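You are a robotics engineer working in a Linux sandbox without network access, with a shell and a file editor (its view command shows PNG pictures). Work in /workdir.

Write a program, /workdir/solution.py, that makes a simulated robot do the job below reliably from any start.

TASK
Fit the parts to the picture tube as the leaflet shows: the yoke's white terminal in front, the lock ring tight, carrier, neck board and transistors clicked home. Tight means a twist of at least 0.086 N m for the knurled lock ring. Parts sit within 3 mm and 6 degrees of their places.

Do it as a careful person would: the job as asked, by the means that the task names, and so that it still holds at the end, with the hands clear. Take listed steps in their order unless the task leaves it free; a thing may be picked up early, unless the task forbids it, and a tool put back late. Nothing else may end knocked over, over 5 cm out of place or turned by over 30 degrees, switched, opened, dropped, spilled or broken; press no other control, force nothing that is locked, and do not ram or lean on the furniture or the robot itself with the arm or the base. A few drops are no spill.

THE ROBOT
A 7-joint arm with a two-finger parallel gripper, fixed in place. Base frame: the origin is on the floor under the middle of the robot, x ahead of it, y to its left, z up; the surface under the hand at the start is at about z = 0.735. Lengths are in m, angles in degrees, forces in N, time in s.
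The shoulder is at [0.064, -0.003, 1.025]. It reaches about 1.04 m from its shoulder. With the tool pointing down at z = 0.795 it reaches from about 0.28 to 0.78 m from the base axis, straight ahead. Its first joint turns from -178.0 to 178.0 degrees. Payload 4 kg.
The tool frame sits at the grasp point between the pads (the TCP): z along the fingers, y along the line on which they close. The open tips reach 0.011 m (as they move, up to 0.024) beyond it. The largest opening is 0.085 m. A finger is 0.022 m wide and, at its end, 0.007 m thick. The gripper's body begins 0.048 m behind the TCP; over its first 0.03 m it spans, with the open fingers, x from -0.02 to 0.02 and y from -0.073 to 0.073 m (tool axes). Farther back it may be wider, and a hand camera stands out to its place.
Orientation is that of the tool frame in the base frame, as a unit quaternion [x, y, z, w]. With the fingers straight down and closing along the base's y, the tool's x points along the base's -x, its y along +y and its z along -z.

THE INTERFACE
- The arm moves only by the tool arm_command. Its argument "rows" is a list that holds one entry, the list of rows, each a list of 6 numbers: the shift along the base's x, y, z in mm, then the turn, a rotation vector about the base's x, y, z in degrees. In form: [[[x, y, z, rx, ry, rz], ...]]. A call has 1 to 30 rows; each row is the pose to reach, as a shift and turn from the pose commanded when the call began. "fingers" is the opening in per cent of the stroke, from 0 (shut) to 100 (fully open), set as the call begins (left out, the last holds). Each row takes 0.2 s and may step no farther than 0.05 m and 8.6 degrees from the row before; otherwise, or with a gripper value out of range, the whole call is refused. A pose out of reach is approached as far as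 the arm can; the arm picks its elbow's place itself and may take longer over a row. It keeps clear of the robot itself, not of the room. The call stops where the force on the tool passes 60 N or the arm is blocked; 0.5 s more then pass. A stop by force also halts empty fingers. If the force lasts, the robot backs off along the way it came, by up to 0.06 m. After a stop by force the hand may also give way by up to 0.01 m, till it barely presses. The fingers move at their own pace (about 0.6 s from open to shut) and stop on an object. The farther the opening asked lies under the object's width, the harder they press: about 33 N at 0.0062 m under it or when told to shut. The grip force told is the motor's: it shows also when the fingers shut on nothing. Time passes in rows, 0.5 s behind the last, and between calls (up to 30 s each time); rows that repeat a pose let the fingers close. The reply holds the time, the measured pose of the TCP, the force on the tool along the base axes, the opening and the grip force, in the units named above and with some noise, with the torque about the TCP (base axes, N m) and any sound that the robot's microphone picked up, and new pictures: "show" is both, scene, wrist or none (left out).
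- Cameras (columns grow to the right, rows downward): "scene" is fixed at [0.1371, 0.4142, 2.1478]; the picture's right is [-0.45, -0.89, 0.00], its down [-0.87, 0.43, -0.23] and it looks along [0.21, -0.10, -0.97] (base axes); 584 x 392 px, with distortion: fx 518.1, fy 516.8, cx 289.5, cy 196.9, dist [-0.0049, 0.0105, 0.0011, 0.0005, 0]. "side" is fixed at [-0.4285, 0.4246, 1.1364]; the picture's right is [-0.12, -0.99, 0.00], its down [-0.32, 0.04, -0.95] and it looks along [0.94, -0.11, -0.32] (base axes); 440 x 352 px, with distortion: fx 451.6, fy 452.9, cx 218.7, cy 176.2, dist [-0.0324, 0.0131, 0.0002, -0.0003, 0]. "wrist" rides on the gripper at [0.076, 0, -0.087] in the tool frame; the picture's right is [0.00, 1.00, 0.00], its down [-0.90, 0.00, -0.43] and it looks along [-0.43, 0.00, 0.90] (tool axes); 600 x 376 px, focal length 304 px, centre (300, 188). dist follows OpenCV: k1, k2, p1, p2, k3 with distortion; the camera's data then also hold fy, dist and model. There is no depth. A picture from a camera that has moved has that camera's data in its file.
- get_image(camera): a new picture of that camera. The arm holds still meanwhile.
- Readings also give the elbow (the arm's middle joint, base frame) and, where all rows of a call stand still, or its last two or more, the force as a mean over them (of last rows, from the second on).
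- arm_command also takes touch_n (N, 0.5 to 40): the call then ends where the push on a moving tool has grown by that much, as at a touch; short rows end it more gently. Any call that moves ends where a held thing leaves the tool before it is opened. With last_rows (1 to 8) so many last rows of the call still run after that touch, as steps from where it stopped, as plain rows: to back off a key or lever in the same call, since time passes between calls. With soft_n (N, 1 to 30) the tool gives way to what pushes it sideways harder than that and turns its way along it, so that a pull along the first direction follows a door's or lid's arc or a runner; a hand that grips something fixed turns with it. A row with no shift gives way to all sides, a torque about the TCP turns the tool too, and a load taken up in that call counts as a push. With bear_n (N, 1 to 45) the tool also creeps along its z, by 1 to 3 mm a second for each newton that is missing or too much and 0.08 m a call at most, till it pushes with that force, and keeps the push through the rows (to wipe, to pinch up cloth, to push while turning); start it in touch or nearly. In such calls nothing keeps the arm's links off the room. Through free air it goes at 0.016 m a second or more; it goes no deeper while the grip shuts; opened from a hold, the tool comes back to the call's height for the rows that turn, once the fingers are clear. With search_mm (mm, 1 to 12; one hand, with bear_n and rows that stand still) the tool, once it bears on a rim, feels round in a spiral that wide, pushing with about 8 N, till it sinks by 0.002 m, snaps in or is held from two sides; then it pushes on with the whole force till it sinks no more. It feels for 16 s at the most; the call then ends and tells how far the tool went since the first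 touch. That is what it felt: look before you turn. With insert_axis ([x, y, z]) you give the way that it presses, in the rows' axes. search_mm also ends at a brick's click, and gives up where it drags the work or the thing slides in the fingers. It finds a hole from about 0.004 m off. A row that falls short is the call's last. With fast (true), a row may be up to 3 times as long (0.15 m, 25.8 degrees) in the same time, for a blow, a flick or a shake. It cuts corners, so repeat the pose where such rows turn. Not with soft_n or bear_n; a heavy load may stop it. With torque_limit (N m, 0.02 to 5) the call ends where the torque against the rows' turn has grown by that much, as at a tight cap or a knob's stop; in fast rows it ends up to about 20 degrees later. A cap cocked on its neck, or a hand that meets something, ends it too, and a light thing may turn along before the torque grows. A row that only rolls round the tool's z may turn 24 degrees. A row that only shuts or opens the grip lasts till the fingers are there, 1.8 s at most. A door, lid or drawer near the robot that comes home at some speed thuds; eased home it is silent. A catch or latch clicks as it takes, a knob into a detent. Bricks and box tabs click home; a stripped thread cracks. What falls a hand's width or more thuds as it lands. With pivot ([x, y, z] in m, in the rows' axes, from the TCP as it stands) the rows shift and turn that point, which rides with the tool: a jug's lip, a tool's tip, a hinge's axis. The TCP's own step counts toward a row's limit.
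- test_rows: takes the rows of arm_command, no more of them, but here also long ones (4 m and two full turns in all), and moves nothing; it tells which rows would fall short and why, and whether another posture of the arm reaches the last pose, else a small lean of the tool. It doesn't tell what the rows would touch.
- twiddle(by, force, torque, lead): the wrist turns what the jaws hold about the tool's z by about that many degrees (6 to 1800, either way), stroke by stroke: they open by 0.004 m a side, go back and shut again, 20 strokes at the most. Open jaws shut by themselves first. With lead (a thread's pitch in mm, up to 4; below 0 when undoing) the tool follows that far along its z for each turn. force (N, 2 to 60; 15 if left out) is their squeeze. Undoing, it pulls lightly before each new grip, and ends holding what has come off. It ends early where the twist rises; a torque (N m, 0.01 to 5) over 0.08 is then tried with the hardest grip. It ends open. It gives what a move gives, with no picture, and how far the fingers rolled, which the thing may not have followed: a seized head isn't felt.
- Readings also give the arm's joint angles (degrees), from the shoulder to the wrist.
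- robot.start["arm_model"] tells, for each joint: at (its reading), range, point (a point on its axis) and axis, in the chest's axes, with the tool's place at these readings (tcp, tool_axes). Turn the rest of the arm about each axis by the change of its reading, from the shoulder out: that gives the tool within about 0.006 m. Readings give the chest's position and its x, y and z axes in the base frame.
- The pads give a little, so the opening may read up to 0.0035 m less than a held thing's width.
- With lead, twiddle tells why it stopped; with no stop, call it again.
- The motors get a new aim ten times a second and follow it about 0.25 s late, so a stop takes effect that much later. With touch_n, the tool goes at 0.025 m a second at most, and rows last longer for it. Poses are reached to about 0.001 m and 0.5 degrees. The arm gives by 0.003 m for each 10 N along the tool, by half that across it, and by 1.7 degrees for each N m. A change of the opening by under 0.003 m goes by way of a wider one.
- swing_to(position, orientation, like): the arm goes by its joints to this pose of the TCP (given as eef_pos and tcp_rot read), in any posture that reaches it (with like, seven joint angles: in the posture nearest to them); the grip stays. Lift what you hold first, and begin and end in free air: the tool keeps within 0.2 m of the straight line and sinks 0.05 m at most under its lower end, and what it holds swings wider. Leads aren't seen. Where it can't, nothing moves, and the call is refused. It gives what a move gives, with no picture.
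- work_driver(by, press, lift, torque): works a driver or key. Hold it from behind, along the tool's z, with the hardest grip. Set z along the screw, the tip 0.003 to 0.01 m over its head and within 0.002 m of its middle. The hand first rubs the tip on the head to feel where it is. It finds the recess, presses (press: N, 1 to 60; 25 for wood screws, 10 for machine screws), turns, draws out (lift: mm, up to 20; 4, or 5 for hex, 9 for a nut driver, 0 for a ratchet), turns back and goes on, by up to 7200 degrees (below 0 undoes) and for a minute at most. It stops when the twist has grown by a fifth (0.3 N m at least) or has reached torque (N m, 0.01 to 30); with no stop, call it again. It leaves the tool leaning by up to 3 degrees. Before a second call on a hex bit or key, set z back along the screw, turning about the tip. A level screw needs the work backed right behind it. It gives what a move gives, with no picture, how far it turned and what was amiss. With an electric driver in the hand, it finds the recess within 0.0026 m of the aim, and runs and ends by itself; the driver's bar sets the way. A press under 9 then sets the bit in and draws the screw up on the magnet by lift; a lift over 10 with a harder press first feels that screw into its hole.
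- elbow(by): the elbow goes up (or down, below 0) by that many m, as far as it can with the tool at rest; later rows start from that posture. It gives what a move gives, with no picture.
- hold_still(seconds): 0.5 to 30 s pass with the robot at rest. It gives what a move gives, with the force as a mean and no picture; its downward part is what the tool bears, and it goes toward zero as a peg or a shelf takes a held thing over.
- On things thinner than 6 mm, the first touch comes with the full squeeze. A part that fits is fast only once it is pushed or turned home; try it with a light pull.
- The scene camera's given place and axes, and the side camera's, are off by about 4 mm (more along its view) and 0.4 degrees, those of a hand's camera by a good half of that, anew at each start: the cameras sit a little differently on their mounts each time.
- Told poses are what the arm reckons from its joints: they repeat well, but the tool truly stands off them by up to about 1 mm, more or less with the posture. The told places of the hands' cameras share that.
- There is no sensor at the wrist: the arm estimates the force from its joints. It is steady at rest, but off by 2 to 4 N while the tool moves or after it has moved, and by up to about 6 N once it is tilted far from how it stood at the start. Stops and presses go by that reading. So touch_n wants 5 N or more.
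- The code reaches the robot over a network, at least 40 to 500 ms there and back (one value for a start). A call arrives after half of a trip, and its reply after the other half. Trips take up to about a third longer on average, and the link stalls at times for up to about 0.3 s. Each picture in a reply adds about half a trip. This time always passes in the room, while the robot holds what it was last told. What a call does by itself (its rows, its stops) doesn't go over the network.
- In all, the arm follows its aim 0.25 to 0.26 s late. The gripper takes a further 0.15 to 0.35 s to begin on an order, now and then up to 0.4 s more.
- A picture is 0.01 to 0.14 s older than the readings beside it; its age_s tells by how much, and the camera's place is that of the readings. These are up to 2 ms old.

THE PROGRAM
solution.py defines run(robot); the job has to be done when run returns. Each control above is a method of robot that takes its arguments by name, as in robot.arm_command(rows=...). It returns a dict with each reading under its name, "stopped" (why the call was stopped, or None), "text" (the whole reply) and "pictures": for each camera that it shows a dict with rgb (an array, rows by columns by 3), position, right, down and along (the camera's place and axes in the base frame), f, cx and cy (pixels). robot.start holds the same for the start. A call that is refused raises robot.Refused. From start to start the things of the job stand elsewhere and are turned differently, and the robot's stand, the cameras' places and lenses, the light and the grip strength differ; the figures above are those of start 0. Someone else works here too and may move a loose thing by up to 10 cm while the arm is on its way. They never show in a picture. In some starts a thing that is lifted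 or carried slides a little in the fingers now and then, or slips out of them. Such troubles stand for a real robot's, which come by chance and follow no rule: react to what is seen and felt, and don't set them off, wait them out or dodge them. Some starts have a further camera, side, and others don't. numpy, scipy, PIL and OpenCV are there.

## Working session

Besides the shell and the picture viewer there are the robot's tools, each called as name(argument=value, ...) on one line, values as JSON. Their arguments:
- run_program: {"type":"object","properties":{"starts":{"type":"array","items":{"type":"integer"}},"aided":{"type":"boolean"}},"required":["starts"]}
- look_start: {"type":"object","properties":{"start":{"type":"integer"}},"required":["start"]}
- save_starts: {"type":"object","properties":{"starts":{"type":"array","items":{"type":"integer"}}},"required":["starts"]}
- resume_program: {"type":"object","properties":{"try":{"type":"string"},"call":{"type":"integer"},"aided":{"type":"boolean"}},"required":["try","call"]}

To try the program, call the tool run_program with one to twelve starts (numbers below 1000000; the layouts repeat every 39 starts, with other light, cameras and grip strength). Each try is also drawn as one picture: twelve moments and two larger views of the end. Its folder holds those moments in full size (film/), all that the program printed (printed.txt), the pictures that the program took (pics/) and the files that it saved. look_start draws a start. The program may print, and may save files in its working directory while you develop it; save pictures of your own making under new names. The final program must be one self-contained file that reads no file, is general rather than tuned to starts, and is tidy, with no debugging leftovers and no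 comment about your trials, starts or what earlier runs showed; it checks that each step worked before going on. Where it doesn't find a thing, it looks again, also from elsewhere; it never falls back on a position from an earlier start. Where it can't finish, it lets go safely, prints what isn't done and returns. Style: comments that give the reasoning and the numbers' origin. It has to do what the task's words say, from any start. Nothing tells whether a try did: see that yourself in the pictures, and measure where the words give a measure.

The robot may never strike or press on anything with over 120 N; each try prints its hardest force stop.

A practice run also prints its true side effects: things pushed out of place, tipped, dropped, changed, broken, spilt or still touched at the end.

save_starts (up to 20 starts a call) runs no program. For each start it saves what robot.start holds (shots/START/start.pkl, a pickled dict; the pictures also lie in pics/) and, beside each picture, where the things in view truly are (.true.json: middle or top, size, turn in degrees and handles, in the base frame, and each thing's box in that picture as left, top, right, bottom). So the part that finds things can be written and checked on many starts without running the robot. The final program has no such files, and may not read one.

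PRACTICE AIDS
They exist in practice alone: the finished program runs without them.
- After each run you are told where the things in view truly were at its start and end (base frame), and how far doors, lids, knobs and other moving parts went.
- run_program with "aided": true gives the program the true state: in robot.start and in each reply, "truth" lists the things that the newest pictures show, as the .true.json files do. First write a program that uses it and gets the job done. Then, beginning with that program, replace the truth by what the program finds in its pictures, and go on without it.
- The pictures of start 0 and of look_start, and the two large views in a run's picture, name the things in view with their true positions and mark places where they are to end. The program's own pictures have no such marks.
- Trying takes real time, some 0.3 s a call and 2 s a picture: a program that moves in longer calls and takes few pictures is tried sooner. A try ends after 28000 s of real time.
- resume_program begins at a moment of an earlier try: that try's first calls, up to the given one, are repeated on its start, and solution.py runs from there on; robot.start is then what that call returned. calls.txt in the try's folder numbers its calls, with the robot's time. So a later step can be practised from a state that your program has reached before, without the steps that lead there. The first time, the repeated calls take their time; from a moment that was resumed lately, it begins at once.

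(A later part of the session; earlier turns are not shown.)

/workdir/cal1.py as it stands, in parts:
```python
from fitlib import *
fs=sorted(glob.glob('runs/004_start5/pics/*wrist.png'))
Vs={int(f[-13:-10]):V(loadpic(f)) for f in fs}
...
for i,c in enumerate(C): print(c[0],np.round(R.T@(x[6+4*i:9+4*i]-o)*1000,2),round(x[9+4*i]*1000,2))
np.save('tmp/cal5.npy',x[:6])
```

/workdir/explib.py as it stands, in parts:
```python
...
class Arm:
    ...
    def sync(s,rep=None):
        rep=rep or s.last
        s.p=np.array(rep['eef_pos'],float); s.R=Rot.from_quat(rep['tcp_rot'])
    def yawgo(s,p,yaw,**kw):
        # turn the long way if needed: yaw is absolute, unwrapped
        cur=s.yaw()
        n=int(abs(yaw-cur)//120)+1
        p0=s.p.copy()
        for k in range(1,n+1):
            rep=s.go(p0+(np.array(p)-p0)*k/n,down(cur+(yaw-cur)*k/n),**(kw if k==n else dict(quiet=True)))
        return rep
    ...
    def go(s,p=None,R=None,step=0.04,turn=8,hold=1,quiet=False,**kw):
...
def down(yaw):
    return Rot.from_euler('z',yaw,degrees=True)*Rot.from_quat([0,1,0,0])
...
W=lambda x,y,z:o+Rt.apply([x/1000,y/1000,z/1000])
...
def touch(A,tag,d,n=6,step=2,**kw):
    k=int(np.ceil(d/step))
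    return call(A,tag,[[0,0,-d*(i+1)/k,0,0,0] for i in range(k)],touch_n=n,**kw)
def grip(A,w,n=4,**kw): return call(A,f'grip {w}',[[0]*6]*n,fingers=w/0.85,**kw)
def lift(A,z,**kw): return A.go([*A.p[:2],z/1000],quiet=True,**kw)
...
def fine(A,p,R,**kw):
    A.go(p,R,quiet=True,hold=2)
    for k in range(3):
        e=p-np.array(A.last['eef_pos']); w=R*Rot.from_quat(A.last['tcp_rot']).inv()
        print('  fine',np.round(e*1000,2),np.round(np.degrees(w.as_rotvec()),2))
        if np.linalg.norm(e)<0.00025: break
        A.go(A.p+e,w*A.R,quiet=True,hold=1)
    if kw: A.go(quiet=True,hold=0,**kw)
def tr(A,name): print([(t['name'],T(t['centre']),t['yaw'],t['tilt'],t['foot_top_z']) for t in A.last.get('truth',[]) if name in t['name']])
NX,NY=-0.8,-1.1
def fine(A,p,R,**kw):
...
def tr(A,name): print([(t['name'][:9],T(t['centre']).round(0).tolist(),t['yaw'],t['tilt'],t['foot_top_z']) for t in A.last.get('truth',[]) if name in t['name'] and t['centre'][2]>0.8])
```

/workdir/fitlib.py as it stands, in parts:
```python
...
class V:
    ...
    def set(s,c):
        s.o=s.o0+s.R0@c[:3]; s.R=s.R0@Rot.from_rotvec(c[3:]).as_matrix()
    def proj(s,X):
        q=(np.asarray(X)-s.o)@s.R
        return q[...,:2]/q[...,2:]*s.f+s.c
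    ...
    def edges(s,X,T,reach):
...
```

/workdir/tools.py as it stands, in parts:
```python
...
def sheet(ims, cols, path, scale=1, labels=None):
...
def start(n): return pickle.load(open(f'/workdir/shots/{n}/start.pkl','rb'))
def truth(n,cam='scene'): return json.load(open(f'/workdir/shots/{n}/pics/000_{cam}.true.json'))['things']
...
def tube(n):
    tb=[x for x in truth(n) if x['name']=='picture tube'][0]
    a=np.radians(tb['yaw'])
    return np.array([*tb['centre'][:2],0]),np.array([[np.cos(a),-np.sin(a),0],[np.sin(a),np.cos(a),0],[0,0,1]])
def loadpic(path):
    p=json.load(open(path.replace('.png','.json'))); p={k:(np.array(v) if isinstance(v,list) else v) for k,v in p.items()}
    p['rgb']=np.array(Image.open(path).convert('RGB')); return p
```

resume_program(try="007_start5", call=172, aided=true)

```text
start 5: the program ran to its end; ended at 504 s after 34 calls; force stops 0; side effects: none; picture: runs/008_start5/film.png
truly, at the start (base frame, m): picture tube middle [0.439, 0.419, 0.848], turned -45.0 degrees; deflection yoke middle [0.514, 0.231, 0.769], turned -80.0 degrees; yoke clamp middle [0.602, 0.333, 0.751], turned -58.0 degrees; black magnet ring middle [0.244, 0.662, 0.765], turned -45.0 degrees; black magnet ring middle [0.23, 0.549, 0.765], turned -45.0 degrees; white spacer ring middle [0.131, 0.648, 0.765], turned -45.0 degrees; red magnet ring middle [0.344, 0.563, 0.765], turned -45.0 degrees; red magnet ring middle [0.181, 0.598, 0.765], turned -45.0 degrees; white spacer ring middle [0.294, 0.613, 0.765], turned -45.0 degrees; blue magnet ring middle [0.28, 0.5, 0.765], turned -45.0 degrees; blue magnet ring middle [0.195, 0.712, 0.765], turned -45.0 degrees; ring carrier middle [0.587, 0.187, 0.767], turned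 -45.0 degrees; knurled lock ring middle [0.661, 0.261, 0.751], turned -45.0 degrees; neck board middle [0.73, 0.193, 0.757], turned -45.0 degrees; red gun transistor middle [0.675, 0.138, 0.765], turned -45.0 degrees; green gun transistor middle [0.622, 0.084, 0.765], turned -45.0 degrees
truly, at the end (base frame, m): picture tube middle [0.439, 0.419, 0.848], turned -45.0 degrees; deflection yoke middle [0.439, 0.419, 0.861], turned -44.0 degrees; yoke clamp middle [0.441, 0.417, 0.889], turned -45.0 degrees; black magnet ring middle [0.439, 0.42, 0.903], turned -45.0 degrees; black magnet ring middle [0.439, 0.419, 0.9], turned -45.0 degrees; white spacer ring middle [0.439, 0.419, 0.915], turned -45.0 degrees; red magnet ring middle [0.439, 0.419, 0.909], turned -45.0 degrees; red magnet ring middle [0.439, 0.419, 0.912], turned -45.0 degrees; white spacer ring middle [0.439, 0.42, 0.906], turned -45.0 degrees; blue magnet ring middle [0.439, 0.419, 0.918], turned -46.0 degrees; blue magnet ring middle [0.439, 0.419, 0.921], turned -45.0 degrees; ring carrier middle [0.439, 0.419, 0.915], turned -45.0 degrees; knurled lock ring middle [0.439, 0.419, 0.927], turned -60.0 degrees; neck board middle [0.73, 0.193, 0.757], turned -45.0 degrees; red gun transistor middle [0.675, 0.138, 0.765], turned -45.0 degrees; green gun transistor middle [0.622, 0.084, 0.765], turned -45.0 degrees
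 0, [0.91, 0.913]), ('white spa', [-1.0, 1.0, 905.0], -45.0, 0, [0.904, 0.907]), ('blue magn', [0.0, 0.0, 917.0], -45.0, 0, [0.916, 0.919]), ('blue magn', [0.0, 0.0, 920.0], -45.0, 0, [0.919, 0.922]), ('ring carr', [0.0, 0.0, 915.0], -45.0, 0, [0.894, 0.936])]
  fine [[0.5, -0.7, 0.6], [-0.5, 0.1, -0.5], [-0.4, 0.1, -0.4]]
grip 0 [266.79  43.49 770.1 ] F [-0.2, 1.3, 1.7] T [-0.09, -0.07, -0.02] w 0.0421 39.0 stop: None ['mean force: [-0.15, 1.32, 1.64]']
  fine [[-0.0, -0.1, -0.1]]
lock [ -0.21  -1.63 951.7 ] F [0.0, 0.1, 0.3] T [-0.41, -0.04, -0.08] w 0.0421 38.7 stop: stopped in row 28: the force on the tool changed by as much as was ask []
[('knurled l', [0.0, 0.0, 933.0], -45.0, 0, [0.928, 0.938])]
tw [ -0.14  -0.42 949.3 ] F [-1.4, 0.4, -0.7] T [-0.23, -0.07, 0.06] w 0.0621 0.0 stop: None ['mean force: [-1.3, 0.52, -0.8]', 'fingers rolled: 360.0', 'strokes: 3']
s rolled: 360.0
strokes: 3 [67.3, 42.3, 39.7, 69.6, -26.7, 76.9, -164.1]
[('knurled l', [0.0, 0.0, 931.0], -45.0, 0, [0.926, 0.936])]
[('blue magn', [0.0, 0.0, 917.0], -45.0, 0, [0.916, 0.919]), ('blue magn', [0.0, 0.0, 920.0], -45.0, 0, [0.919, 0.922])]
tw [ -0.     0.14 947.7 ] F [0.1, 2.7, 0.8] T [-0.52, 0.01, 0.0] w 0.0621 0.1 stop: None ['mean force: [-0.02, 2.04, 0.79]', 'fingers rolled: 360.0', 'strokes: 3']
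s rolled: 360.0
strokes: 3 [64.4, 41.0, 33.2, 69.9, -22.4, 74.9, -167.0]
[('knurled l', [0.0, 0.0, 929.0], -45.0, 0, [0.924, 0.934])]
[('blue magn', [0.0, 0.0, 918.0], -45.0, 0, [0.916, 0.919]), ('blue magn', [0.0, 0.0, 921.0], -45.0, 0, [0.919, 0.922])]
tw [ -0.21   0.07 945.9 ] F [-0.3, 1.7, 0.4] T [-0.25, -0.05, -0.01] w 0.0621 0.0 stop: None ['mean force: [-1.09, 1.49, 0.07]', 'fingers rolled: 360.0', 'strokes: 3']
s rolled: 360.0
strokes: 3 [63.9, 40.8, 32.0, 70.2, -21.7, 74.2, -167.5]
[('knurled l', [0.0, 0.0, 927.0], -44.0, 0, [0.922, 0.932])]
[('blue magn', [0.0, 0.0, 918.0], -46.0, 0, [0.916, 0.919]), ('blue magn', [0.0, 0.0, 921.0], -45.0, 0, [0.919, 0.922])]
tw [  0.07   0.35 946.  ] F [0.1, 2.0, 0.6] T [-0.32, 0.01, -0.03] w 0.0621 0.2 stop: the twist at the wrist rose to the torque asked for ['mean force: [-0.04, 2.29, 0.41]', 'fingers rolled: 12.0', 'strokes: 2']
s rolled: 12.0
strokes: 2
stopped: the twist at the wrist rose to the torque asked for [43.9, 39.4, -7.3, 68.6, 4.9, 72.1, -21.2]
[('knurled l', [0.0, 0.0, 927.0], -60.0, 0, [0.922, 0.932])]
[('blue magn', [0.0, 0.0, 918.0], -46.0, 0, [0.916, 0.919]), ('blue magn', [0.0, 0.0, 921.0], -45.0, 0, [0.919, 0.922])]
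```

```bash
cd /workdir; tail -1 runs/008_start5/calls.txt; cat > m2.py <<'EOF'
from fitlib import *
fs=sorted(glob.glob('runs/004_start5/pics/*wrist.png'))
Vs={int(f[-13:-10]):V(loadpic(f)) for f in fs}
for v in Vs.values(): v.set(np.load('tmp/cal5.npy'))
o,R=tube(5)
def rectpts(q,n=12):
    x,y,z,a,w,h=q
    s=np.linspace(-0.8,0.8,n); e=np.ones(n)
    P=np.r_[np.c_[s*w/2,e*h/2],np.c_[s*w/2,-e*h/2],np.c_[e*w/2,s*h/2],np.c_[-e*w/2,s*h/2]]
    T=np.r_[np.tile([1,0],(2*n,1)),np.tile([0,1],(2*n,1))]
    N=np.r_[np.tile([0,1],(n,1)),np.tile([0,-1],(n,1)),np.tile([1,0],(n,1)),np.tile([-1,0],(n,1))]
    Q=R@Rot.from_euler('z',a,degrees=True).as_matrix()
    return o+R@np.array([x,y,z])/1000+np.c_[P,0*P[:,0]]@Q.T/1000,np.c_[T,0*T[:,0]]@Q.T,np.c_[N,0*T[:,0]]@Q.T
def fitrect(name,q,views,inner=False,allsides=False):
    q=np.array(q,float)
    for reach in(3,2,2,1.5):
        X,T,N=rectpts(q); obs=[]
        for k in views:
            e,n,ok,b=Vs[k].edges(X,T,reach)
            f=((Vs[k].o-X)*N).sum(1)*(-1 if inner else 1)
            if not allsides: ok&=f<0.0
            obs.append((k,ok,e[ok],n[ok]))
        s=least_squares(lambda q:np.concatenate([((Vs[k].proj(rectpts(q)[0][ok])-e)*n).sum(1) for k,ok,e,n in obs]),q,loss='cauchy',f_scale=0.4); q=s.x
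    print(name,np.round(q,2),np.median(abs(s.fun)).round(2),len(s.fun))
fitrect('key',[-.8,-1.1,951,0,10.4,7.6],[2,4,5,8],allsides=True)
bv=[36,37,40,46,49,25]
fitrect('pcb',[364.5,45,756,0,66,52],bv)
fitrect('pcb all',[364.5,45,756,0,66,52],bv,allsides=True)
for n,x in(('r',-22),('g',0),('b',22)):
    fitrect('mark'+n,[364.5+x,45-21,756,0,16,6],bv,allsides=True)
    fitrect('sock'+n,[364.5+x,45-6.5,761,0,13.5,8.6],bv)
    fitrect('hole'+n,[364.5+x,45-6.5,761,0,9,4.5],bv,allsides=True)
fitrect('conn',[364.5,45+20.5,767,0,30,9],bv)
for n,y in(('r',-32.5),('b',-70.2),('g',-108)):
    fitrect('tr'+n,[364.5,y,778,0,14,12],[44,46,49],allsides=True)
fitrect('foam',[364.5,-70,757,0,36,114],[44,46,49,21])
fitrect('frame',[-.8,-1.1,766,0,200,166],[2,4,5,8])
EOF
python3 m2.py; python3 -c "
from tools import *
L=lambda n,x,y,w,h:np.array(Image.open(f'runs/004_start5/pics/{n:03d}_wrist.png').convert('RGB'))[y:y+h,x:x+w]
g=lambda i:(255*(i/255.)**0.6).astype(np.uint8)
sheet([g(L(37,230,140,140,140)),g(L(46,460,130,140,140)),g(L(25,435,160,165,140))],3,'tmp/a.png',scale=4)
"
```

```text
206 503.9 s get_image
key [-8.2000e-01 -1.1900e+00  9.5074e+02  2.4000e-01  1.0680e+01  7.9200e+00] 0.3 191
pcb [3.6402e+02 4.5790e+01 7.5809e+02 1.1000e-01 6.6200e+01 5.0220e+01] 0.25 160
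pcb all [3.6402e+02 4.4840e+01 7.5808e+02 1.3000e-01 6.6120e+01 5.2230e+01] 0.28 239
markr [3.4307e+02 2.4460e+01 7.5622e+02 4.9000e-01 1.6250e+01 8.3700e+00] 0.25 149
sockr [ 3.4203e+02  3.7950e+01  7.6397e+02 -2.0000e-01  1.3500e+01  6.8700e+00] 0.14 124
holer [ 3.4259e+02  3.8690e+01  7.6087e+02 -4.8000e-01  7.4000e+00  3.7900e+00] 0.45 224
markg [3.6416e+02 2.2870e+01 7.5837e+02 7.0000e-02 1.5950e+01 8.2900e+00] 0.21 270
sockg [364.09  38.93 761.5    0.95  13.48   9.13] 0.18 131
holeg [3.6399e+02 3.9070e+01 7.6002e+02 1.2000e-01 8.8900e+00 1.9600e+00] 0.25 210
markb [3.8621e+02 2.3990e+01 7.5840e+02 8.0000e-02 1.6040e+01 6.2700e+00] 0.2 288
sockb [386.58  38.83 761.61   1.22  13.37   8.86] 0.24 118
holeb [3.8660e+02 3.8810e+01 7.6136e+02 6.0000e-02 9.9000e+00 4.3100e+00] 0.24 209
conn [3.6404e+02 6.4790e+01 7.6693e+02 3.8000e-01 2.9430e+01 8.7400e+00] 0.21 149
trr [ 3.6407e+02 -3.2600e+01  7.7774e+02  4.6000e-01  1.3890e+01  1.2210e+01] 0.21 111
trb [ 3.6426e+02 -7.0250e+01  7.7781e+02  3.5000e-01  1.3760e+01  1.1550e+01] 0.1 126
trg [ 3.6438e+02 -1.0789e+02  7.7796e+02 -2.4000e-01  1.3800e+01  1.2050e+01] 0.13 114
foam [ 3.6562e+02 -7.0370e+01  7.5759e+02  4.0000e-02  3.6620e+01  1.0950e+02] 0.14 115
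frame [-9.8000e-01 -1.1800e+00  7.6638e+02  1.7000e-01  1.9876e+02  1.6490e+02] 0.13 168
```

View /workdir/tmp/a.png

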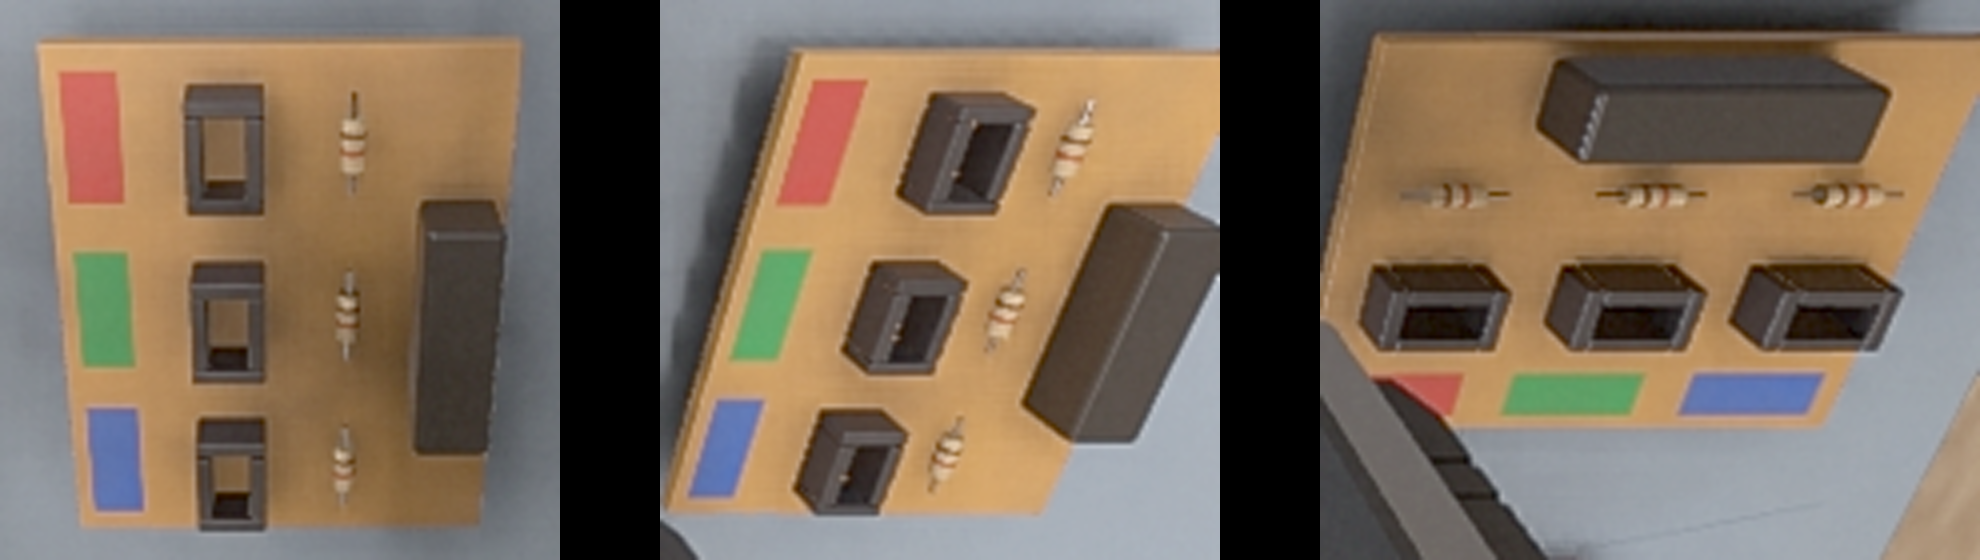

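```bash
cd /workdir; cat > e7.py <<'EOF'
def run(robot):
    A=Arm(robot)
    A.sync(robot.hold_still(seconds=0.5)); A.last=robot.hold_still(seconds=0.5)
    lift(A,1010)
    A.yawgo(W(200,0,1000),-45,fingers=66/0.85,show='wrist')
    A.go(W(364.05,44.85,830),down(-45),quiet=True)
    fine(A,W(364.05,44.85,750+20.6),down(-45),show='wrist')
    grip(A,0,show='wrist')
    lift(A,830,show='wrist'); A.go(W(150,0,1010),quiet=True); A.go(W(0,0,1010),quiet=True)
    fine(A,W(NX,NY,982),down(-45),show='wrist')
    for n in (6,10,15,20):
        r=touch(A,f'board {n}',20 if n==6 else 10,n=n,step=1,show='wrist'); tr(A,'board')
        if 'heard' in r['text']: break
    grip(A,62); lift(A,1020,show='wrist'); tr(A,'board')
    for name,y,x in(('red',-32.6,-22),('green',-107.9,0),('blue',-70.25,22)):
        A.go(W(150,0,1020),fingers=24/0.85,quiet=True)
        A.go(W(364.2,y,830),down(-45),quiet=True)
        fine(A,W(364.2,y,764+24.3),down(-45),show='wrist')
        grip(A,0,show='wrist')
        lift(A,830,show='wrist'); A.go(W(150,0,1030),quiet=True); A.go(W(NX+x,NY-6,1030),quiet=True)
        fine(A,W(NX+x,NY-6,1002),down(-45),show='wrist')
        for n in (6,10,15,20):
            r=touch(A,f'{name} {n}',20 if n==6 else 10,n=n,step=1,show='wrist'); tr(A,'gun')
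            if 'heard' in r['text']: break
        grip(A,20); lift(A,1030,show='wrist'); tr(A,'gun')
EOF
cat explib.py e7.py > solution.py
```

```text
(no output)
```

resume_program(try="008_start5", call=206, aided=true)

```text
start 5: the program ran to its end; ended at 631 s after 78 calls; force stops 0; side effects: none; picture: runs/009_start5/film.png
truly, at the start (base frame, m): picture tube middle [0.439, 0.419, 0.848], turned -45.0 degrees; deflection yoke middle [0.514, 0.231, 0.769], turned -80.0 degrees; yoke clamp middle [0.602, 0.333, 0.751], turned -58.0 degrees; black magnet ring middle [0.244, 0.662, 0.765], turned -45.0 degrees; black magnet ring middle [0.23, 0.549, 0.765], turned -45.0 degrees; white spacer ring middle [0.131, 0.648, 0.765], turned -45.0 degrees; red magnet ring middle [0.344, 0.563, 0.765], turned -45.0 degrees; red magnet ring middle [0.181, 0.598, 0.765], turned -45.0 degrees; white spacer ring middle [0.294, 0.613, 0.765], turned -45.0 degrees; blue magnet ring middle [0.28, 0.5, 0.765], turned -45.0 degrees; blue magnet ring middle [0.195, 0.712, 0.765], turned -45.0 degrees; ring carrier middle [0.587, 0.187, 0.767], turned -45.0 degrees; knurled lock ring middle [0.661, 0.261, 0.751], turned -45.0 degrees; neck board middle [0.73, 0.193, 0.757], turned -45.0 degrees; red gun transistor middle [0.675, 0.138, 0.765], turned -45.0 degrees; green gun transistor middle [0.622, 0.084, 0.765], turned -45.0 degrees
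truly, at the end (base frame, m): picture tube middle [0.439, 0.419, 0.848], turned -45.0 degrees; deflection yoke middle [0.439, 0.419, 0.861], turned -44.0 degrees; yoke clamp middle [0.441, 0.416, 0.889], turned -45.0 degrees; black magnet ring middle [0.439, 0.419, 0.903], turned -45.0 degrees; black magnet ring middle [0.439, 0.419, 0.9], turned -45.0 degrees; red magnet ring middle [0.438, 0.419, 0.909], turned -45.0 degrees; red magnet ring middle [0.438, 0.419, 0.912], turned -45.0 degrees; white spacer ring middle [0.439, 0.419, 0.906], turned -45.0 degrees; blue magnet ring middle [0.439, 0.419, 0.918], turned -46.0 degrees; blue magnet ring middle [0.439, 0.419, 0.921], turned -45.0 degrees; ring carrier middle [0.439, 0.419, 0.915], turned -45.0 degrees; knurled lock ring middle [0.439, 0.419, 0.927], turned -60.0 degrees; neck board middle [0.439, 0.419, 0.953], turned -45.0 degrees; red gun transistor middle [0.419, 0.43, 0.968], turned -45.0 degrees; green gun transistor middle [0.435, 0.414, 0.968], turned -45.0 degrees; blue gun transistor middle [0.451, 0.399, 0.968], turned -45.0 degrees
45.0, 1, [0.959, 0.985])]
red 10 [-23.41  -6.72 989.8 ] F [-0.3, 3.8, 8.9] T [-0.19, -0.3, -0.06] w 0.012 39.1 stop: None ['heard: snap']
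[('red gun t', [-21.0, -6.0, 968.0], -45.0, 0, [0.955, 0.98])]
grip 20 [-23.41  -6.58 989.7 ] F [-0.6, 1.4, 1.4] T [-0.35, -0.11, -0.2] w 0.0196 0.1 stop: None ['mean force: [-0.22, 1.42, 1.85]']
[('red gun t', [-21.0, -6.0, 968.0], -45.0, 0, [0.955, 0.98])]
  fine [[0.7, 1.5, -0.1], [-0.1, 0.6, -0.4], [0.0, -0.1, 0.4]]
grip 0 [ 364.44 -107.34  788.4 ] F [0.0, 0.8, -0.2] T [-0.29, -0.03, 0.01] w 0.012 39.2 stop: None ['mean force: [0.08, 1.04, -0.4]']
  fine [[0.1, 1.1, -0.3], [0.1, 1.0, -0.2], [0.2, -0.5, 0.1]]
green 6 [ -0.71  -6.36 990.  ] F [0.2, 1.3, 1.3] T [-0.02, -0.03, -0.09] w 0.012 38.7 stop: stopped in row 18: the force on the tool changed by as much as was ask ['heard: snap']
[('red gun t', [-22.0, -6.0, 968.0], -45.0, 0, [0.955, 0.98]), ('green gun', [0.0, -6.0, 968.0], -45.0, 1, [0.955, 0.981])]
grip 20 [ -0.64  -7.57 989.9 ] F [-0.9, 2.6, 2.1] T [-0.58, -0.03, -0.02] w 0.0196 0.0 stop: None ['mean force: [-0.51, 2.18, 1.52]']
[('red gun t', [-22.0, -6.0, 968.0], -45.0, 0, [0.955, 0.98]), ('green gun', [1.0, -6.0, 968.0], -45.0, 0, [0.955, 0.98])]
  fine [[0.5, 0.4, -0.2], [0.5, 0.4, -0.4], [0.2, 0.5, 0.8]]
grip 0 [364.58 -70.   788.3 ] F [-1.6, 0.7, 0.5] T [-0.24, -0.25, -0.02] w 0.012 38.9 stop: None ['mean force: [-1.55, 0.62, 0.21]']
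  fine [[0.4, 0.8, 0.0], [0.4, 0.7, 0.0], [-0.2, -0.3, 0.3]]
blue 6 [ 21.14  -6.29 993.2 ] F [1.7, 0.5, 1.7] T [-0.05, 0.02, 0.12] w 0.012 38.8 stop: stopped in row 13: the force on the tool changed by as much as was ask []
[('red gun t', [-22.0, -6.0, 968.0], -45.0, 0, [0.955, 0.98]), ('green gun', [1.0, -6.0, 968.0], -45.0, 0, [0.955, 0.98]), ('blue gun ', [23.0, -6.0, 970.0], -45.0, 1, [0.957, 0.983])]
blue 10 [ 21.21  -6.51 990.6 ] F [-0.2, 0.5, 1.9] T [0.0, -0.06, -0.08] w 0.012 38.8 stop: stopped in row 10: the force on the tool changed by as much as was ask ['heard: snap']
[('red gun t', [-22.0, -6.0, 968.0], -45.0, 0, [0.955, 0.98]), ('green gun', [1.0, -6.0, 968.0], -45.0, 0, [0.955, 0.98]), ('blue gun ', [22.0, -6.0, 968.0], -45.0, 1, [0.955, 0.981])]
grip 20 [ 21.28  -7.14 990.4 ] F [-0.8, 1.4, 0.3] T [-0.31, -0.03, -0.01] w 0.0196 0.1 stop: None ['mean force: [-0.33, 1.31, 0.98]']
[('red gun t', [-22.0, -6.0, 968.0], -45.0, 0, [0.955, 0.98]), ('green gun', [1.0, -6.0, 968.0], -45.0, 0, [0.955, 0.98]), ('blue gun ', [23.0, -6.0, 968.0], -45.0, 0, [0.955, 0.98])]
```

```bash
cd /workdir; cut -c1-230 runs/009_start5/printed.txt | head -20; tail -1 runs/009_start5/calls.txt; python3 -c "
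from tools import *
fs=sorted(glob.glob('runs/009_start5/pics/*wrist.png'))
print(len(fs),[f[-13:-10] for f in fs])
fs=fs[-28:]
ims=[np.array(Image.open(f).convert('RGB'))[100:376,170:430] for f in fs]
sheet(ims,7,'tmp/a.png',labels=[f[-13:] for f in fs])
"
```

```text
go [0.5804 0.2776 1.    ] err mm [-0.4 -0.1  0.3] deg [ 0.1 -0.  -0. ] F [-0.3, 1.1, -0.3] w 0.0655 j [15.8, 44.1, -29.5, 54.0, 20.0, 86.0, 95.7]
  fine [[0.8, 0.1, 0.3], [-0.7, -0.1, 0.3], [-0.8, -0.1, 0.0]]
grip 0 [363.74  44.26 770.6 ] F [0.9, 1.8, -0.3] T [-0.45, 0.21, -0.03] w 0.052 38.4 stop: None ['mean force: [1.09, 1.82, -0.18]']
  fine [[-0.1, 0.2, 0.4]]
board 6 [ -1.56  -0.   973.4 ] F [0.4, 2.0, -0.8] T [-0.08, -0.15, -0.1] w 0.052 38.5 stop: stopped in row 14: the force on the tool changed by as much as was ask []
[('neck boar', [1.0, 1.0, 960.0], -45.0, 4, [0.948, 0.973])]
board 10 [ -1.48  -0.21 966.3 ] F [-2.5, 4.6, 5.1] T [-0.09, -0.65, -0.12] w 0.052 38.9 stop: None ['heard: snap']
[('neck boar', [0.0, 0.0, 953.0], -45.0, 3, [0.941, 0.965])]
grip 62 [ -1.48  -0.35 966.  ] F [-1.1, 2.2, -0.4] T [-0.57, -0.04, -0.07] w 0.0623 0.1 stop: None ['mean force: [-1.22, 2.24, 0.12]']
[('neck boar', [0.0, 0.0, 953.0], -45.0, 0, [0.942, 0.963])]
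  fine [[0.4, 1.4, 0.2], [-0.1, 0.4, 0.1], [-0.2, 0.6, 0.0]]
grip 0 [364.02 -32.81 788.3 ] F [0.1, 1.1, 1.1] T [-0.21, -0.04, -0.14] w 0.012 38.9 stop: None ['mean force: [0.44, 1.5, 1.1]']
  fine [[0.2, 1.6, -0.1], [0.3, 0.2, 0.1], [0.3, 0.2, -0.2]]
red 6 [-23.05  -6.22 994.  ] F [0.7, 1.6, 2.8] T [-0.17, -0.01, -0.09] w 0.012 38.9 stop: stopped in row 11: the force on the tool changed by as much as was ask []
[('red gun t', [-21.0, -6.0, 972.0], -45.0, 1, [0.959, 0.985])]
red 10 [-23.41  -6.72 989.8 ] F [-0.3, 3.8, 8.9] T [-0.19, -0.3, -0.06] w 0.012 39.1 stop: None ['heard: snap']
[('red gun t', [-21.0, -6.0, 968.0], -45.0, 0, [0.955, 0.98])]
grip 20 [-23.41  -6.58 989.7 ] F [-0.6, 1.4, 1.4] T [-0.35, -0.11, -0.2] w 0.0196 0.1 stop: None ['mean force: [-0.22, 1.42, 1.85]']
[('red gun t', [-21.0, -6.0, 968.0], -45.0, 0, [0.955, 0.98])]
  fine [[0.7, 1.5, -0.1], [-0.1, 0.6, -0.4], [0.0, -0.1, 0.4]]
284 630.4 s arm_command
29 ['252', '257', '263', '264', '265', '269', '270', '271', '274', '281', '282', '283', '290', '291', '293', '295', '301', '302', '303', '310', '311', '314', '321', '322', '323', '330', '331', '332', '335']
```

View /workdir/tmp/a.png

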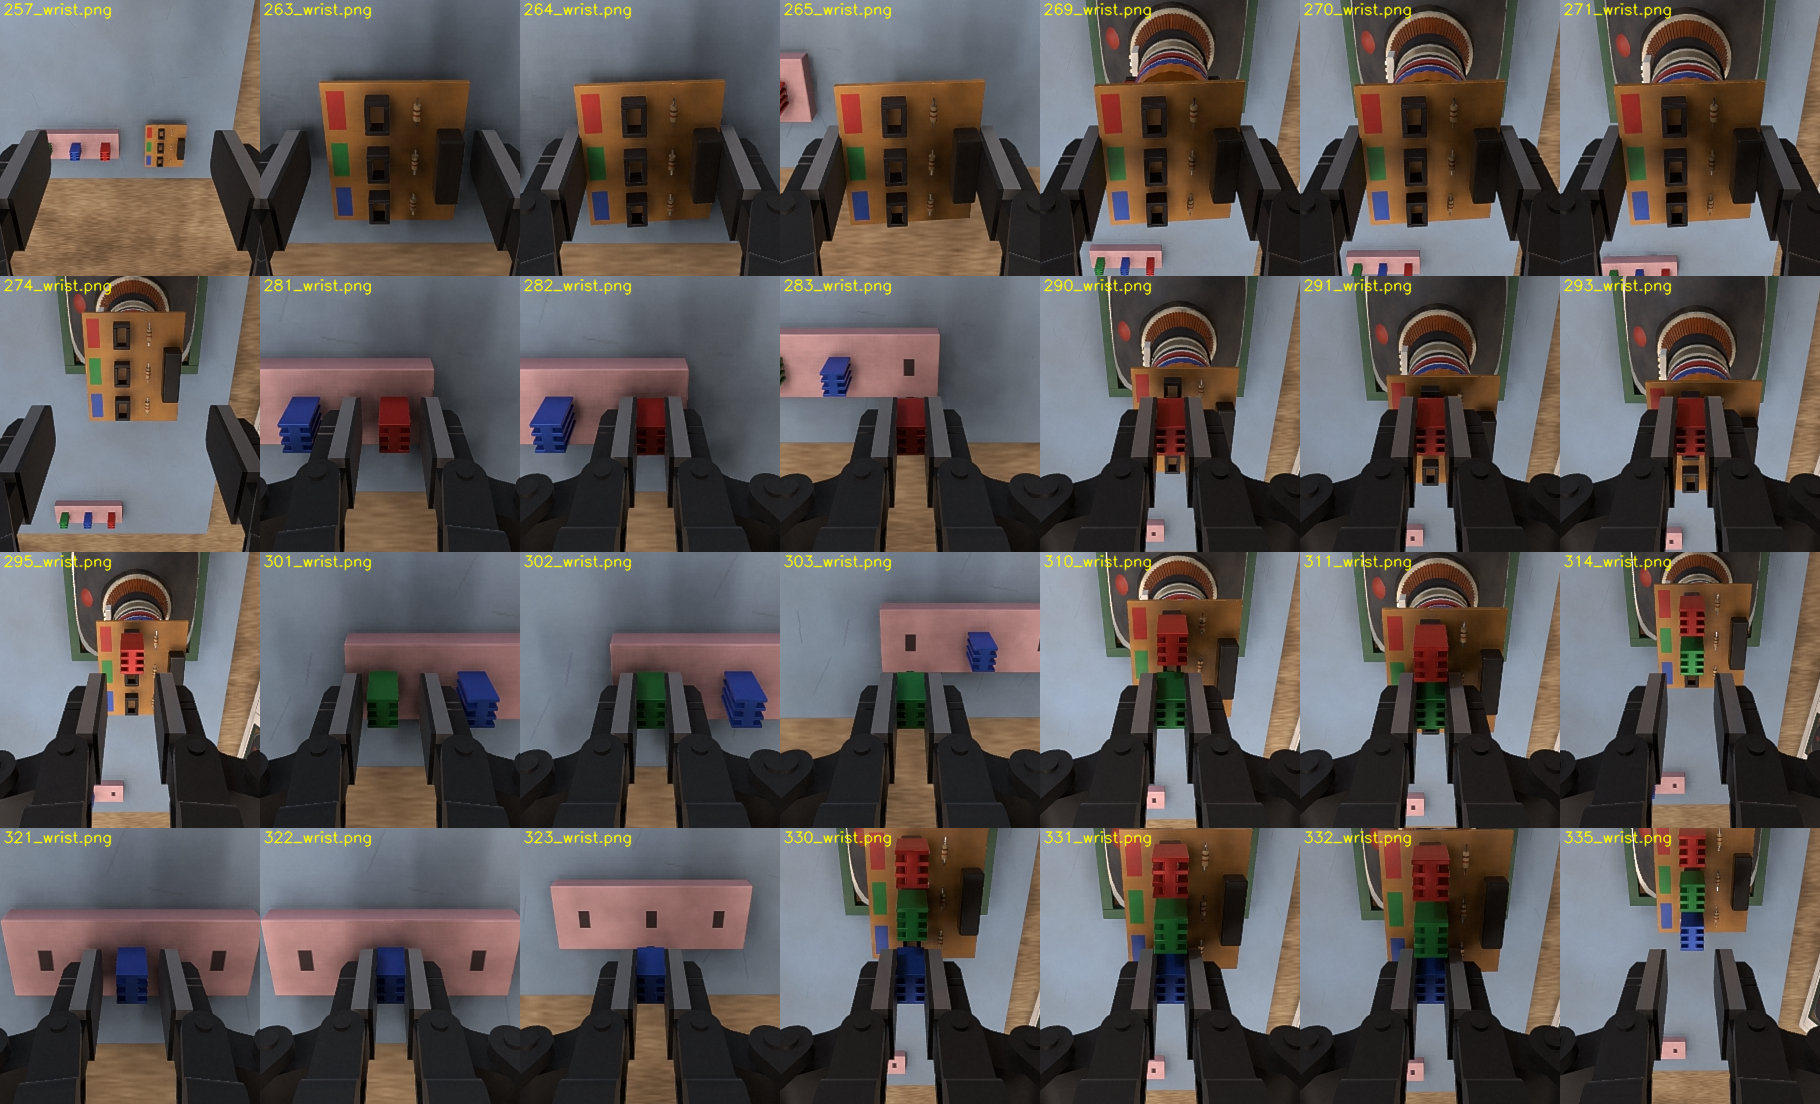

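```bash
cd /workdir; grep -m1 -o "out of reach.*" runs/007_start5/printed.txt; python3 -c "
from tools import *
from scipy.spatial.transform import Rotation as Rot
np.set_printoptions(suppress=True,precision=2,linewidth=200)
for n in range(8):
    s=start(n); p=s['pictures']['wrist']; R=Rot.from_quat(s['tcp_rot']).as_matrix()
    print(n,R.T@(p['position']-np.array(s['eef_pos']))*1000, np.degrees(R.T@p['right']-[0,1,0]), R.T@p['along']*100)
ims=[start(n)['pictures']['wrist']['rgb'][225:300,140:215] for n in range(16)]
sheet(ims,8,'tmp/a.png',scale=3)
import collections
D=collections.defaultdict(list)
for n in range(39):
    o,R=tube(n)
    D['base'].append(np.round(R.T@(np.array([0.06,0,0])-o)*1000)[:2].astype(int).tolist())
    m={}
    for x in truth(n):
        k=x['name'][:9]; m[k]=max(m.get(k,0),int(1000*np.hypot(x['centre'][0]-0.06,x['centre'][1])))
    for k,v in m.items(): D[k].append(v)
for k,v in D.items(): print(k,v if k in('base','yoke clam','neck boar') else sorted(v)[-8:], )
"
```

```text
out of reach, approached as far as the arm can: row 8 (row 8: joint 4 at its end (1 is at the shoulder); short by 0.013 m and 0.0 degrees) | joints allow a turn about the tool's z of: [150.0, -200.0] | chest position: [0.0001, 0.0, 1.0248] | chest axes: [[1.0, 0.0, 0.0], [0.0, 1.0, 0.0], [0.0, 0.0, 1.0]]
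0 [ 74.2  -0.4 -85.4] [ 0.06  0.   -0.14] [-43.14   0.25  90.22]
1 [ 75.8   -0.95 -85.7 ] [ 0.06  0.   -0.07] [-43.02   0.16  90.28]
2 [ 76.73  -0.4  -85.45] [ 0.05  0.   -0.04] [-42.94   0.11  90.31]
3 [ 76.6  -1.  -85.7] [-0.05  0.   -0.01] [-43.04  -0.03  90.26]
4 [ 76.6   0.9 -85.8] [-0.04  0.   -0.02] [-42.96   0.01  90.3 ]
5 [ 76.7    0.25 -85.9 ] [ 0.11 -0.    0.  ] [-42.88   0.09  90.34]
6 [ 74.2  -0.8 -85.2] [ 0.11  0.   -0.11] [-43.08   0.26  90.25]
7 [ 75.1   -0.45 -85.8 ] [-0.19 -0.    0.1 ] [-43.12  -0.31  90.23]
base [[-72, -509], [-52, -508], [-27, -515], [-50, -508], [72, -564], [28, -564], [-27, -515], [-28, -614], [-70, -447], [-28, -565], [-20, -447], [-16, -556], [23, -564], [-77, -565], [-91, -606], [-57, -610], [-77, -614], [-59, -606], [-65, -605], [-71, -612], [-27, -506], [-77, -565], [23, -615], [-70, -447], [-78, -515], [23, -515], [-20, -447], [-28, -614], [-62, -610], [73, -514], [-95, -556], [-20, -447], [-45, -603], [-112, -510], [-78, -515], [23, -564], [-127, -515], [22, -614], [-28, -565]]
picture t [612, 613, 614, 615, 615, 615, 616, 619]
deflectio [575, 579, 580, 582, 585, 591, 594, 596]
yoke clam [664, 630, 635, 505, 643, 636, 713, 685, 574, 639, 562, 516, 547, 697, 756, 857, 745, 730, 707, 846, 606, 745, 722, 673, 653, 725, 566, 485, 773, 693, 798, 479, 801, 764, 699, 781, 810, 686, 570]
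black mag [690, 691, 695, 708, 708, 710, 729, 729]
white spa [668, 669, 671, 681, 683, 683, 700, 700]
red magne [653, 654, 655, 656, 665, 665, 677, 677]
blue magn [722, 722, 724, 739, 739, 751, 764, 764]
ring carr [628, 634, 636, 639, 642, 648, 652, 654]
knurled l [722, 727, 731, 734, 740, 744, 753, 762]
neck boar [707, 693, 683, 708, 667, 697, 703, 777, 660, 725, 624, 712, 699, 753, 796, 776, 794, 781, 799, 788, 699, 753, 743, 667, 713, 656, 646, 767, 783, 630, 759, 624, 765, 729, 713, 699, 745, 743, 725]
red gun t [702, 711, 712, 718, 719, 726, 731, 734]
green gun [645, 652, 652, 658, 660, 667, 672, 676]
```

View /workdir/tmp/a.png

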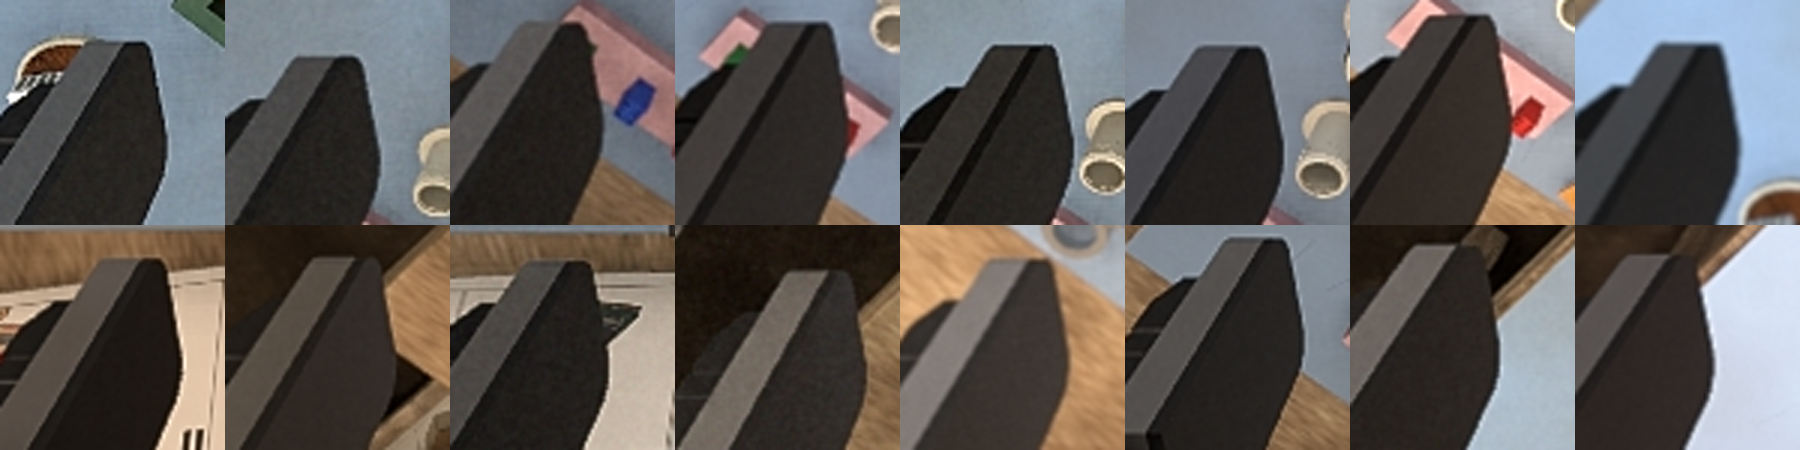

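```bash
cd /workdir; cat > probe.py <<'EOF'
import numpy as np
from scipy.spatial.transform import Rotation as Rot
np.set_printoptions(suppress=True,precision=1,linewidth=200)
def pose(p=(0,0,0),R=np.eye(3)):
    M=np.eye(4); M[:3,:3]=R; M[:3,3]=p; return M
def turn(v): return Rot.from_rotvec(v,degrees=True).as_matrix()
def rv(R): return Rot.from_matrix(R).as_rotvec(degrees=True)
DOWN=np.diag([1.,-1,-1])   # camera toward +x
SH=np.array([60,0,1025.])
def wrap(a): return (a+180)%360-180
def az(p): return np.degrees(np.arctan2(p[1]-SH[1],p[0]-SH[0]))
def reach(M): return np.linalg.norm(M[:3,3]-310*M[:3,2]-SH)
def split(M):
    z=M[:3,2]; ax=np.cross([0,0,-1],z); s=np.linalg.norm(ax)
    lean=ax/max(s,1e-9)*np.degrees(np.arctan2(s,-z[2])); x=turn(-lean)@M[:3,0]
    return lean,wrap(np.degrees(np.arctan2(x[1],x[0]))-az(M[:3,3]))
def join(p,lean,roll): return pose(p,turn(lean)@turn([0,0,roll+az(p)])@DOWN)
def within(M):
    a=np.radians(az(M[:3,3])); M=M.copy()
    for _ in range(80):
        if reach(M)<=715: break
        M[:3,:3]=turn(0.5*np.array([np.sin(a),-np.cos(a),0]))@M[:3,:3]
    return M
class Arm:
    def __init__(s,r): s.r=r; s.note(r.start); s.aim=s.pose.copy(); s.watch=None
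    def note(s,rep):
        s.rep=rep; s.pose=pose(np.array(rep['eef_pos'])*1000,Rot.from_quat(rep['tcp_rot']).as_matrix())
        for l in rep['text'].split('\n'):
            if l.startswith('heard') or 'out of reach' in l: print('     ',rep['t'],l[:150])
        if rep['stopped'] and 'changed by as much' not in rep['stopped']: print('     ',rep['t'],'STOP',rep['stopped'][:150],'w',rep['width'])
        if getattr(s,'watch',None): s.watch()
    def send(s,P,**kw):
        while P:
            n=1
            while n<min(30,len(P)) and np.linalg.norm(rv(P[n][:3,:3]@s.aim[:3,:3].T))<160: n+=1
            rows=[[*map(float,M[:3,3]-s.aim[:3,3]),*map(float,rv(M[:3,:3]@s.aim[:3,:3].T))] for M in P[:n]]
            s.aim=P[n-1].copy(); P=P[n:]
            s.note(s.r.arm_command(rows=[rows],**{k:v for k,v in kw.items() if k!='show' or not P}))
            if s.rep['stopped'] or 'out of reach' in s.rep['text']: s.aim=s.pose.copy(); return False
        return True
    def line(s,A,B,step=40):
        (l0,r0),(l1,r1)=split(A),split(B)
        n=int(np.ceil(max(np.linalg.norm(B[:3,3]-A[:3,3])/step,(abs(r1-r0)+np.linalg.norm(l1-l0)+abs(az(A[:3,3])-az(B[:3,3])))/7,1)))
        return [join(A[:3,3]+(B[:3,3]-A[:3,3])*t,l0+(l1-l0)*t,r0+(r1-r0)*t) for t in np.arange(1,n+1)/n]
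    def go(s,*W,step=40,**kw):
        P=[];A=s.aim
        for B in W: P+=[within(M) for M in s.line(A,B,step)]; A=B
        return s.send(P+[P[-1]],**kw)
    def settle(s,M):
        for k in range(3):
            e=M[:3,3]-s.pose[:3,3]
            if np.linalg.norm(e[:2])<0.4: break
            N=s.aim.copy(); N[:3,3]+=0.7*e; s.send([N,N])
    def down(s,d,n,step=2,**kw):
        k=int(np.ceil(d/step)); return s.send([pose([0,0,-d*(i+1)/k])@s.aim for i in range(k)],touch_n=n,**kw)
    def grip(s,w,**kw): s.send([s.aim]*4,fingers=w/0.85,**kw)
def up(M,z): M=M.copy(); M[2,3]=z; return M
EXT=lambda w:np.interp(w,[0,12,28,42,52,66,85],[24.1,24.3,23.9,22.6,20.6,17.7,11.3])
def run(robot):
    A=Arm(robot)
    T0=robot.start['truth']; tb=T0[0]; ty=tb['yaw']
    TF=pose([*np.array(tb['centre'][:2])*1000,0],turn([0,0,ty])); loc=lambda c:(np.linalg.inv(TF)@[*np.array(c)*1000,1])[:3]
    at=lambda x,y,z,h:TF@pose([x,y,z],turn([0,0,90+h])@DOWN)
    H=at(0,0,1060,0)
    A.note(robot.swing_to(position=list(H[:3,3]/1000),orientation=list(Rot.from_matrix(H[:3,:3]).as_quat()),like=[az(H[:3,3]),30,0,65,0,85,0])); A.aim=A.pose.copy()
    print('posture',A.rep['joint angles'])
    jobs=[('deflection yoke',46,37,838,[0]),('yoke clamp',32,2,884,[90,-90]),('ring carrier',29,28,894,[0])]
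    jobs+=[(n,42,-1.5,898+3*i,[0]) for i,n in enumerate(['black magnet ring']*2+['white spacer ring']+['red magnet ring']*2+['white spacer ring']+['blue magnet ring']*2)]
    jobs+=[('knurled lock ring',42,2,928,[0]),('neck board',52,4,942,[90,-90]),('red gun transistor',12,12,954.5,[90]),('green gun transistor',12,12,954.5,[90]),('blue gun transistor',12,12,954.5,[90])]
    known={}
    def things(): return A.rep.get('truth',[])
    def watch():
        for t in things():
            if 'magnet' in t['name'] or 'spacer' in t['name']: continue
            c=loc(t['centre'])
            if t['name'] in known and t['name']!=st['held'] and np.linalg.norm(known[t['name']][0]-c)>6: print('      MOVED',A.rep['t'],t['name'],known[t['name']],c,t['yaw']-ty,t['tilt'],'tool',loc(A.pose[:3,3]/1000))
            known[t['name']]=(c,t['yaw']-ty)
        if st['held']:
            L=[t for t in things() if t['name']==st['held']]
            if L:
                t=min(L,key=lambda t:np.linalg.norm(np.array(t['centre'])*1000-A.pose[:3,3]))
                q=(np.linalg.inv(A.pose)@[*np.array(t['centre'])*1000,1])[:3]
                x=A.pose[:3,0]; q=np.r_[q,wrap(t['yaw']-np.degrees(np.arctan2(x[1],x[0]))),t['tilt']-np.linalg.norm(split(A.pose)[0])]
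                if st['q'] is not None and (np.linalg.norm((q-st['q'])[:3])>1.6 or np.abs(q-st['q'])[3:].max()>2.2):
                    print('      SLID',A.rep['t'],st['held'],'after',round(A.rep['t']-st['t'],1),st['q'],'->',q,'w',A.rep['width'],'at',loc(t['centre']),t['tilt']); st['q']=q
                if st['q'] is None: st['q']=q
    st=dict(held=None,q=None); A.watch=watch
    for name,w,tip,seat,hs in jobs:
        side=-1 if 'magnet' in name or 'spacer' in name else 1
        for attempt in range(2):
            A.go(up(A.aim,1030),at(side*(170 if side<0 else 230),0,1000,0),fingers=min(100,(w+13)/0.85),show='wrist' if side<0 else 'none')
            if side>0: A.note(robot.arm_command(rows=[[[0]*6]],show='wrist'))
            L=[t for t in things() if t['name']==name and t['centre'][2]<0.83]
            if not L and attempt==0: L=[t for t in T0 if t['name']==name and side>0]
            if not L: print(name,'not seen'); break
            t=L[0]; ok=False
            for k in range(3):
                c=np.array(t['centre'])*1000; foot=t['foot_top_z'][0]*1000
                if 'clamp' in name: c-=turn([0,0,t['yaw']])@[3.8,0,0]
                opts=[(h,pose([*c[:2],foot+tip+EXT(w)],turn([0,0,t['yaw']+90+h])@DOWN)) for h in hs]
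                h,G=min(opts,key=lambda o:abs(split(o[1])[1]))
                if 'lock' in name or 'carrier' in name or 'spacer' in name: G=join(G[:3,3],np.zeros(3),0)
                if reach(G)>714 or t['tilt']>5: print(name,'awkward',loc(t['centre']),t['tilt']); break
                A.go(up(G,max(G[2,3]+70,min(A.aim[2,3],900))),up(G,G[2,3]+35),show='wrist')
                L=[u for u in things() if u['name']==name]
                if not L: print(name,'gone'); break
                u=min(L,key=lambda u:np.linalg.norm(np.array(u['centre'])-t['centre']))
                if np.linalg.norm(np.array(u['centre'])-t['centre'])<0.003: ok=True; break
                print('      moved on the way',name,loc(t['centre']),loc(u['centre']),u['yaw']-t['yaw']); t=u
            if not ok: break
            A.down(35,8,step=3); A.grip(0)
            if abs(A.rep['width']*1000-w)>2: print(name,'bad width',A.rep['width']); A.grip(w+13); continue
            st.update(held=name,q=None,t=A.rep['t']); watch()
            dx={'red g':-22,'blue ':22}.get(name[:5],0) if 'gun' in name else 0; dy=-6 if 'gun' in name else 0
            E=at(dx,dy,max(seat+tip+EXT(w),905),h); z0=(966 if 'gun' in name else 956)+tip+EXT(w)
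            ok=A.go(up(G,G[2,3]+50)) and A.go(up(at(side*150,0,1030,h),1030)) and A.go(up(E,1030),up(E,z0),show='wrist')
            if not ok or A.rep['width']*1000<w-3:
                print(name,'LOST'); A.note(robot.arm_command(rows=[[[0]*6]*5],show='both')); st['held']=None
                print('      lies',[(loc(t['centre']),t['yaw']-ty,t['tilt']) for t in things() if t['name']==name]); continue
            A.settle(up(E,z0)); A.down(z0-E[2,3]+(4 if seat>890 and w!=42 else 0),10,step=max(1,(z0-E[2,3])/25))
            short=A.pose[2,3]-E[2,3]; st['held']=None
            if 'lock' in name:
                A.note(robot.twiddle(by=1440,force=15,torque=0.12,lead=2)); A.aim=A.pose.copy()
            else: A.grip(w+9)
            print(name,'put, short',round(short,1),A.rep['t']); break
    A.go(up(A.aim,1030))
EOF
cp probe.py solution.py
```

```text
(no output)
```

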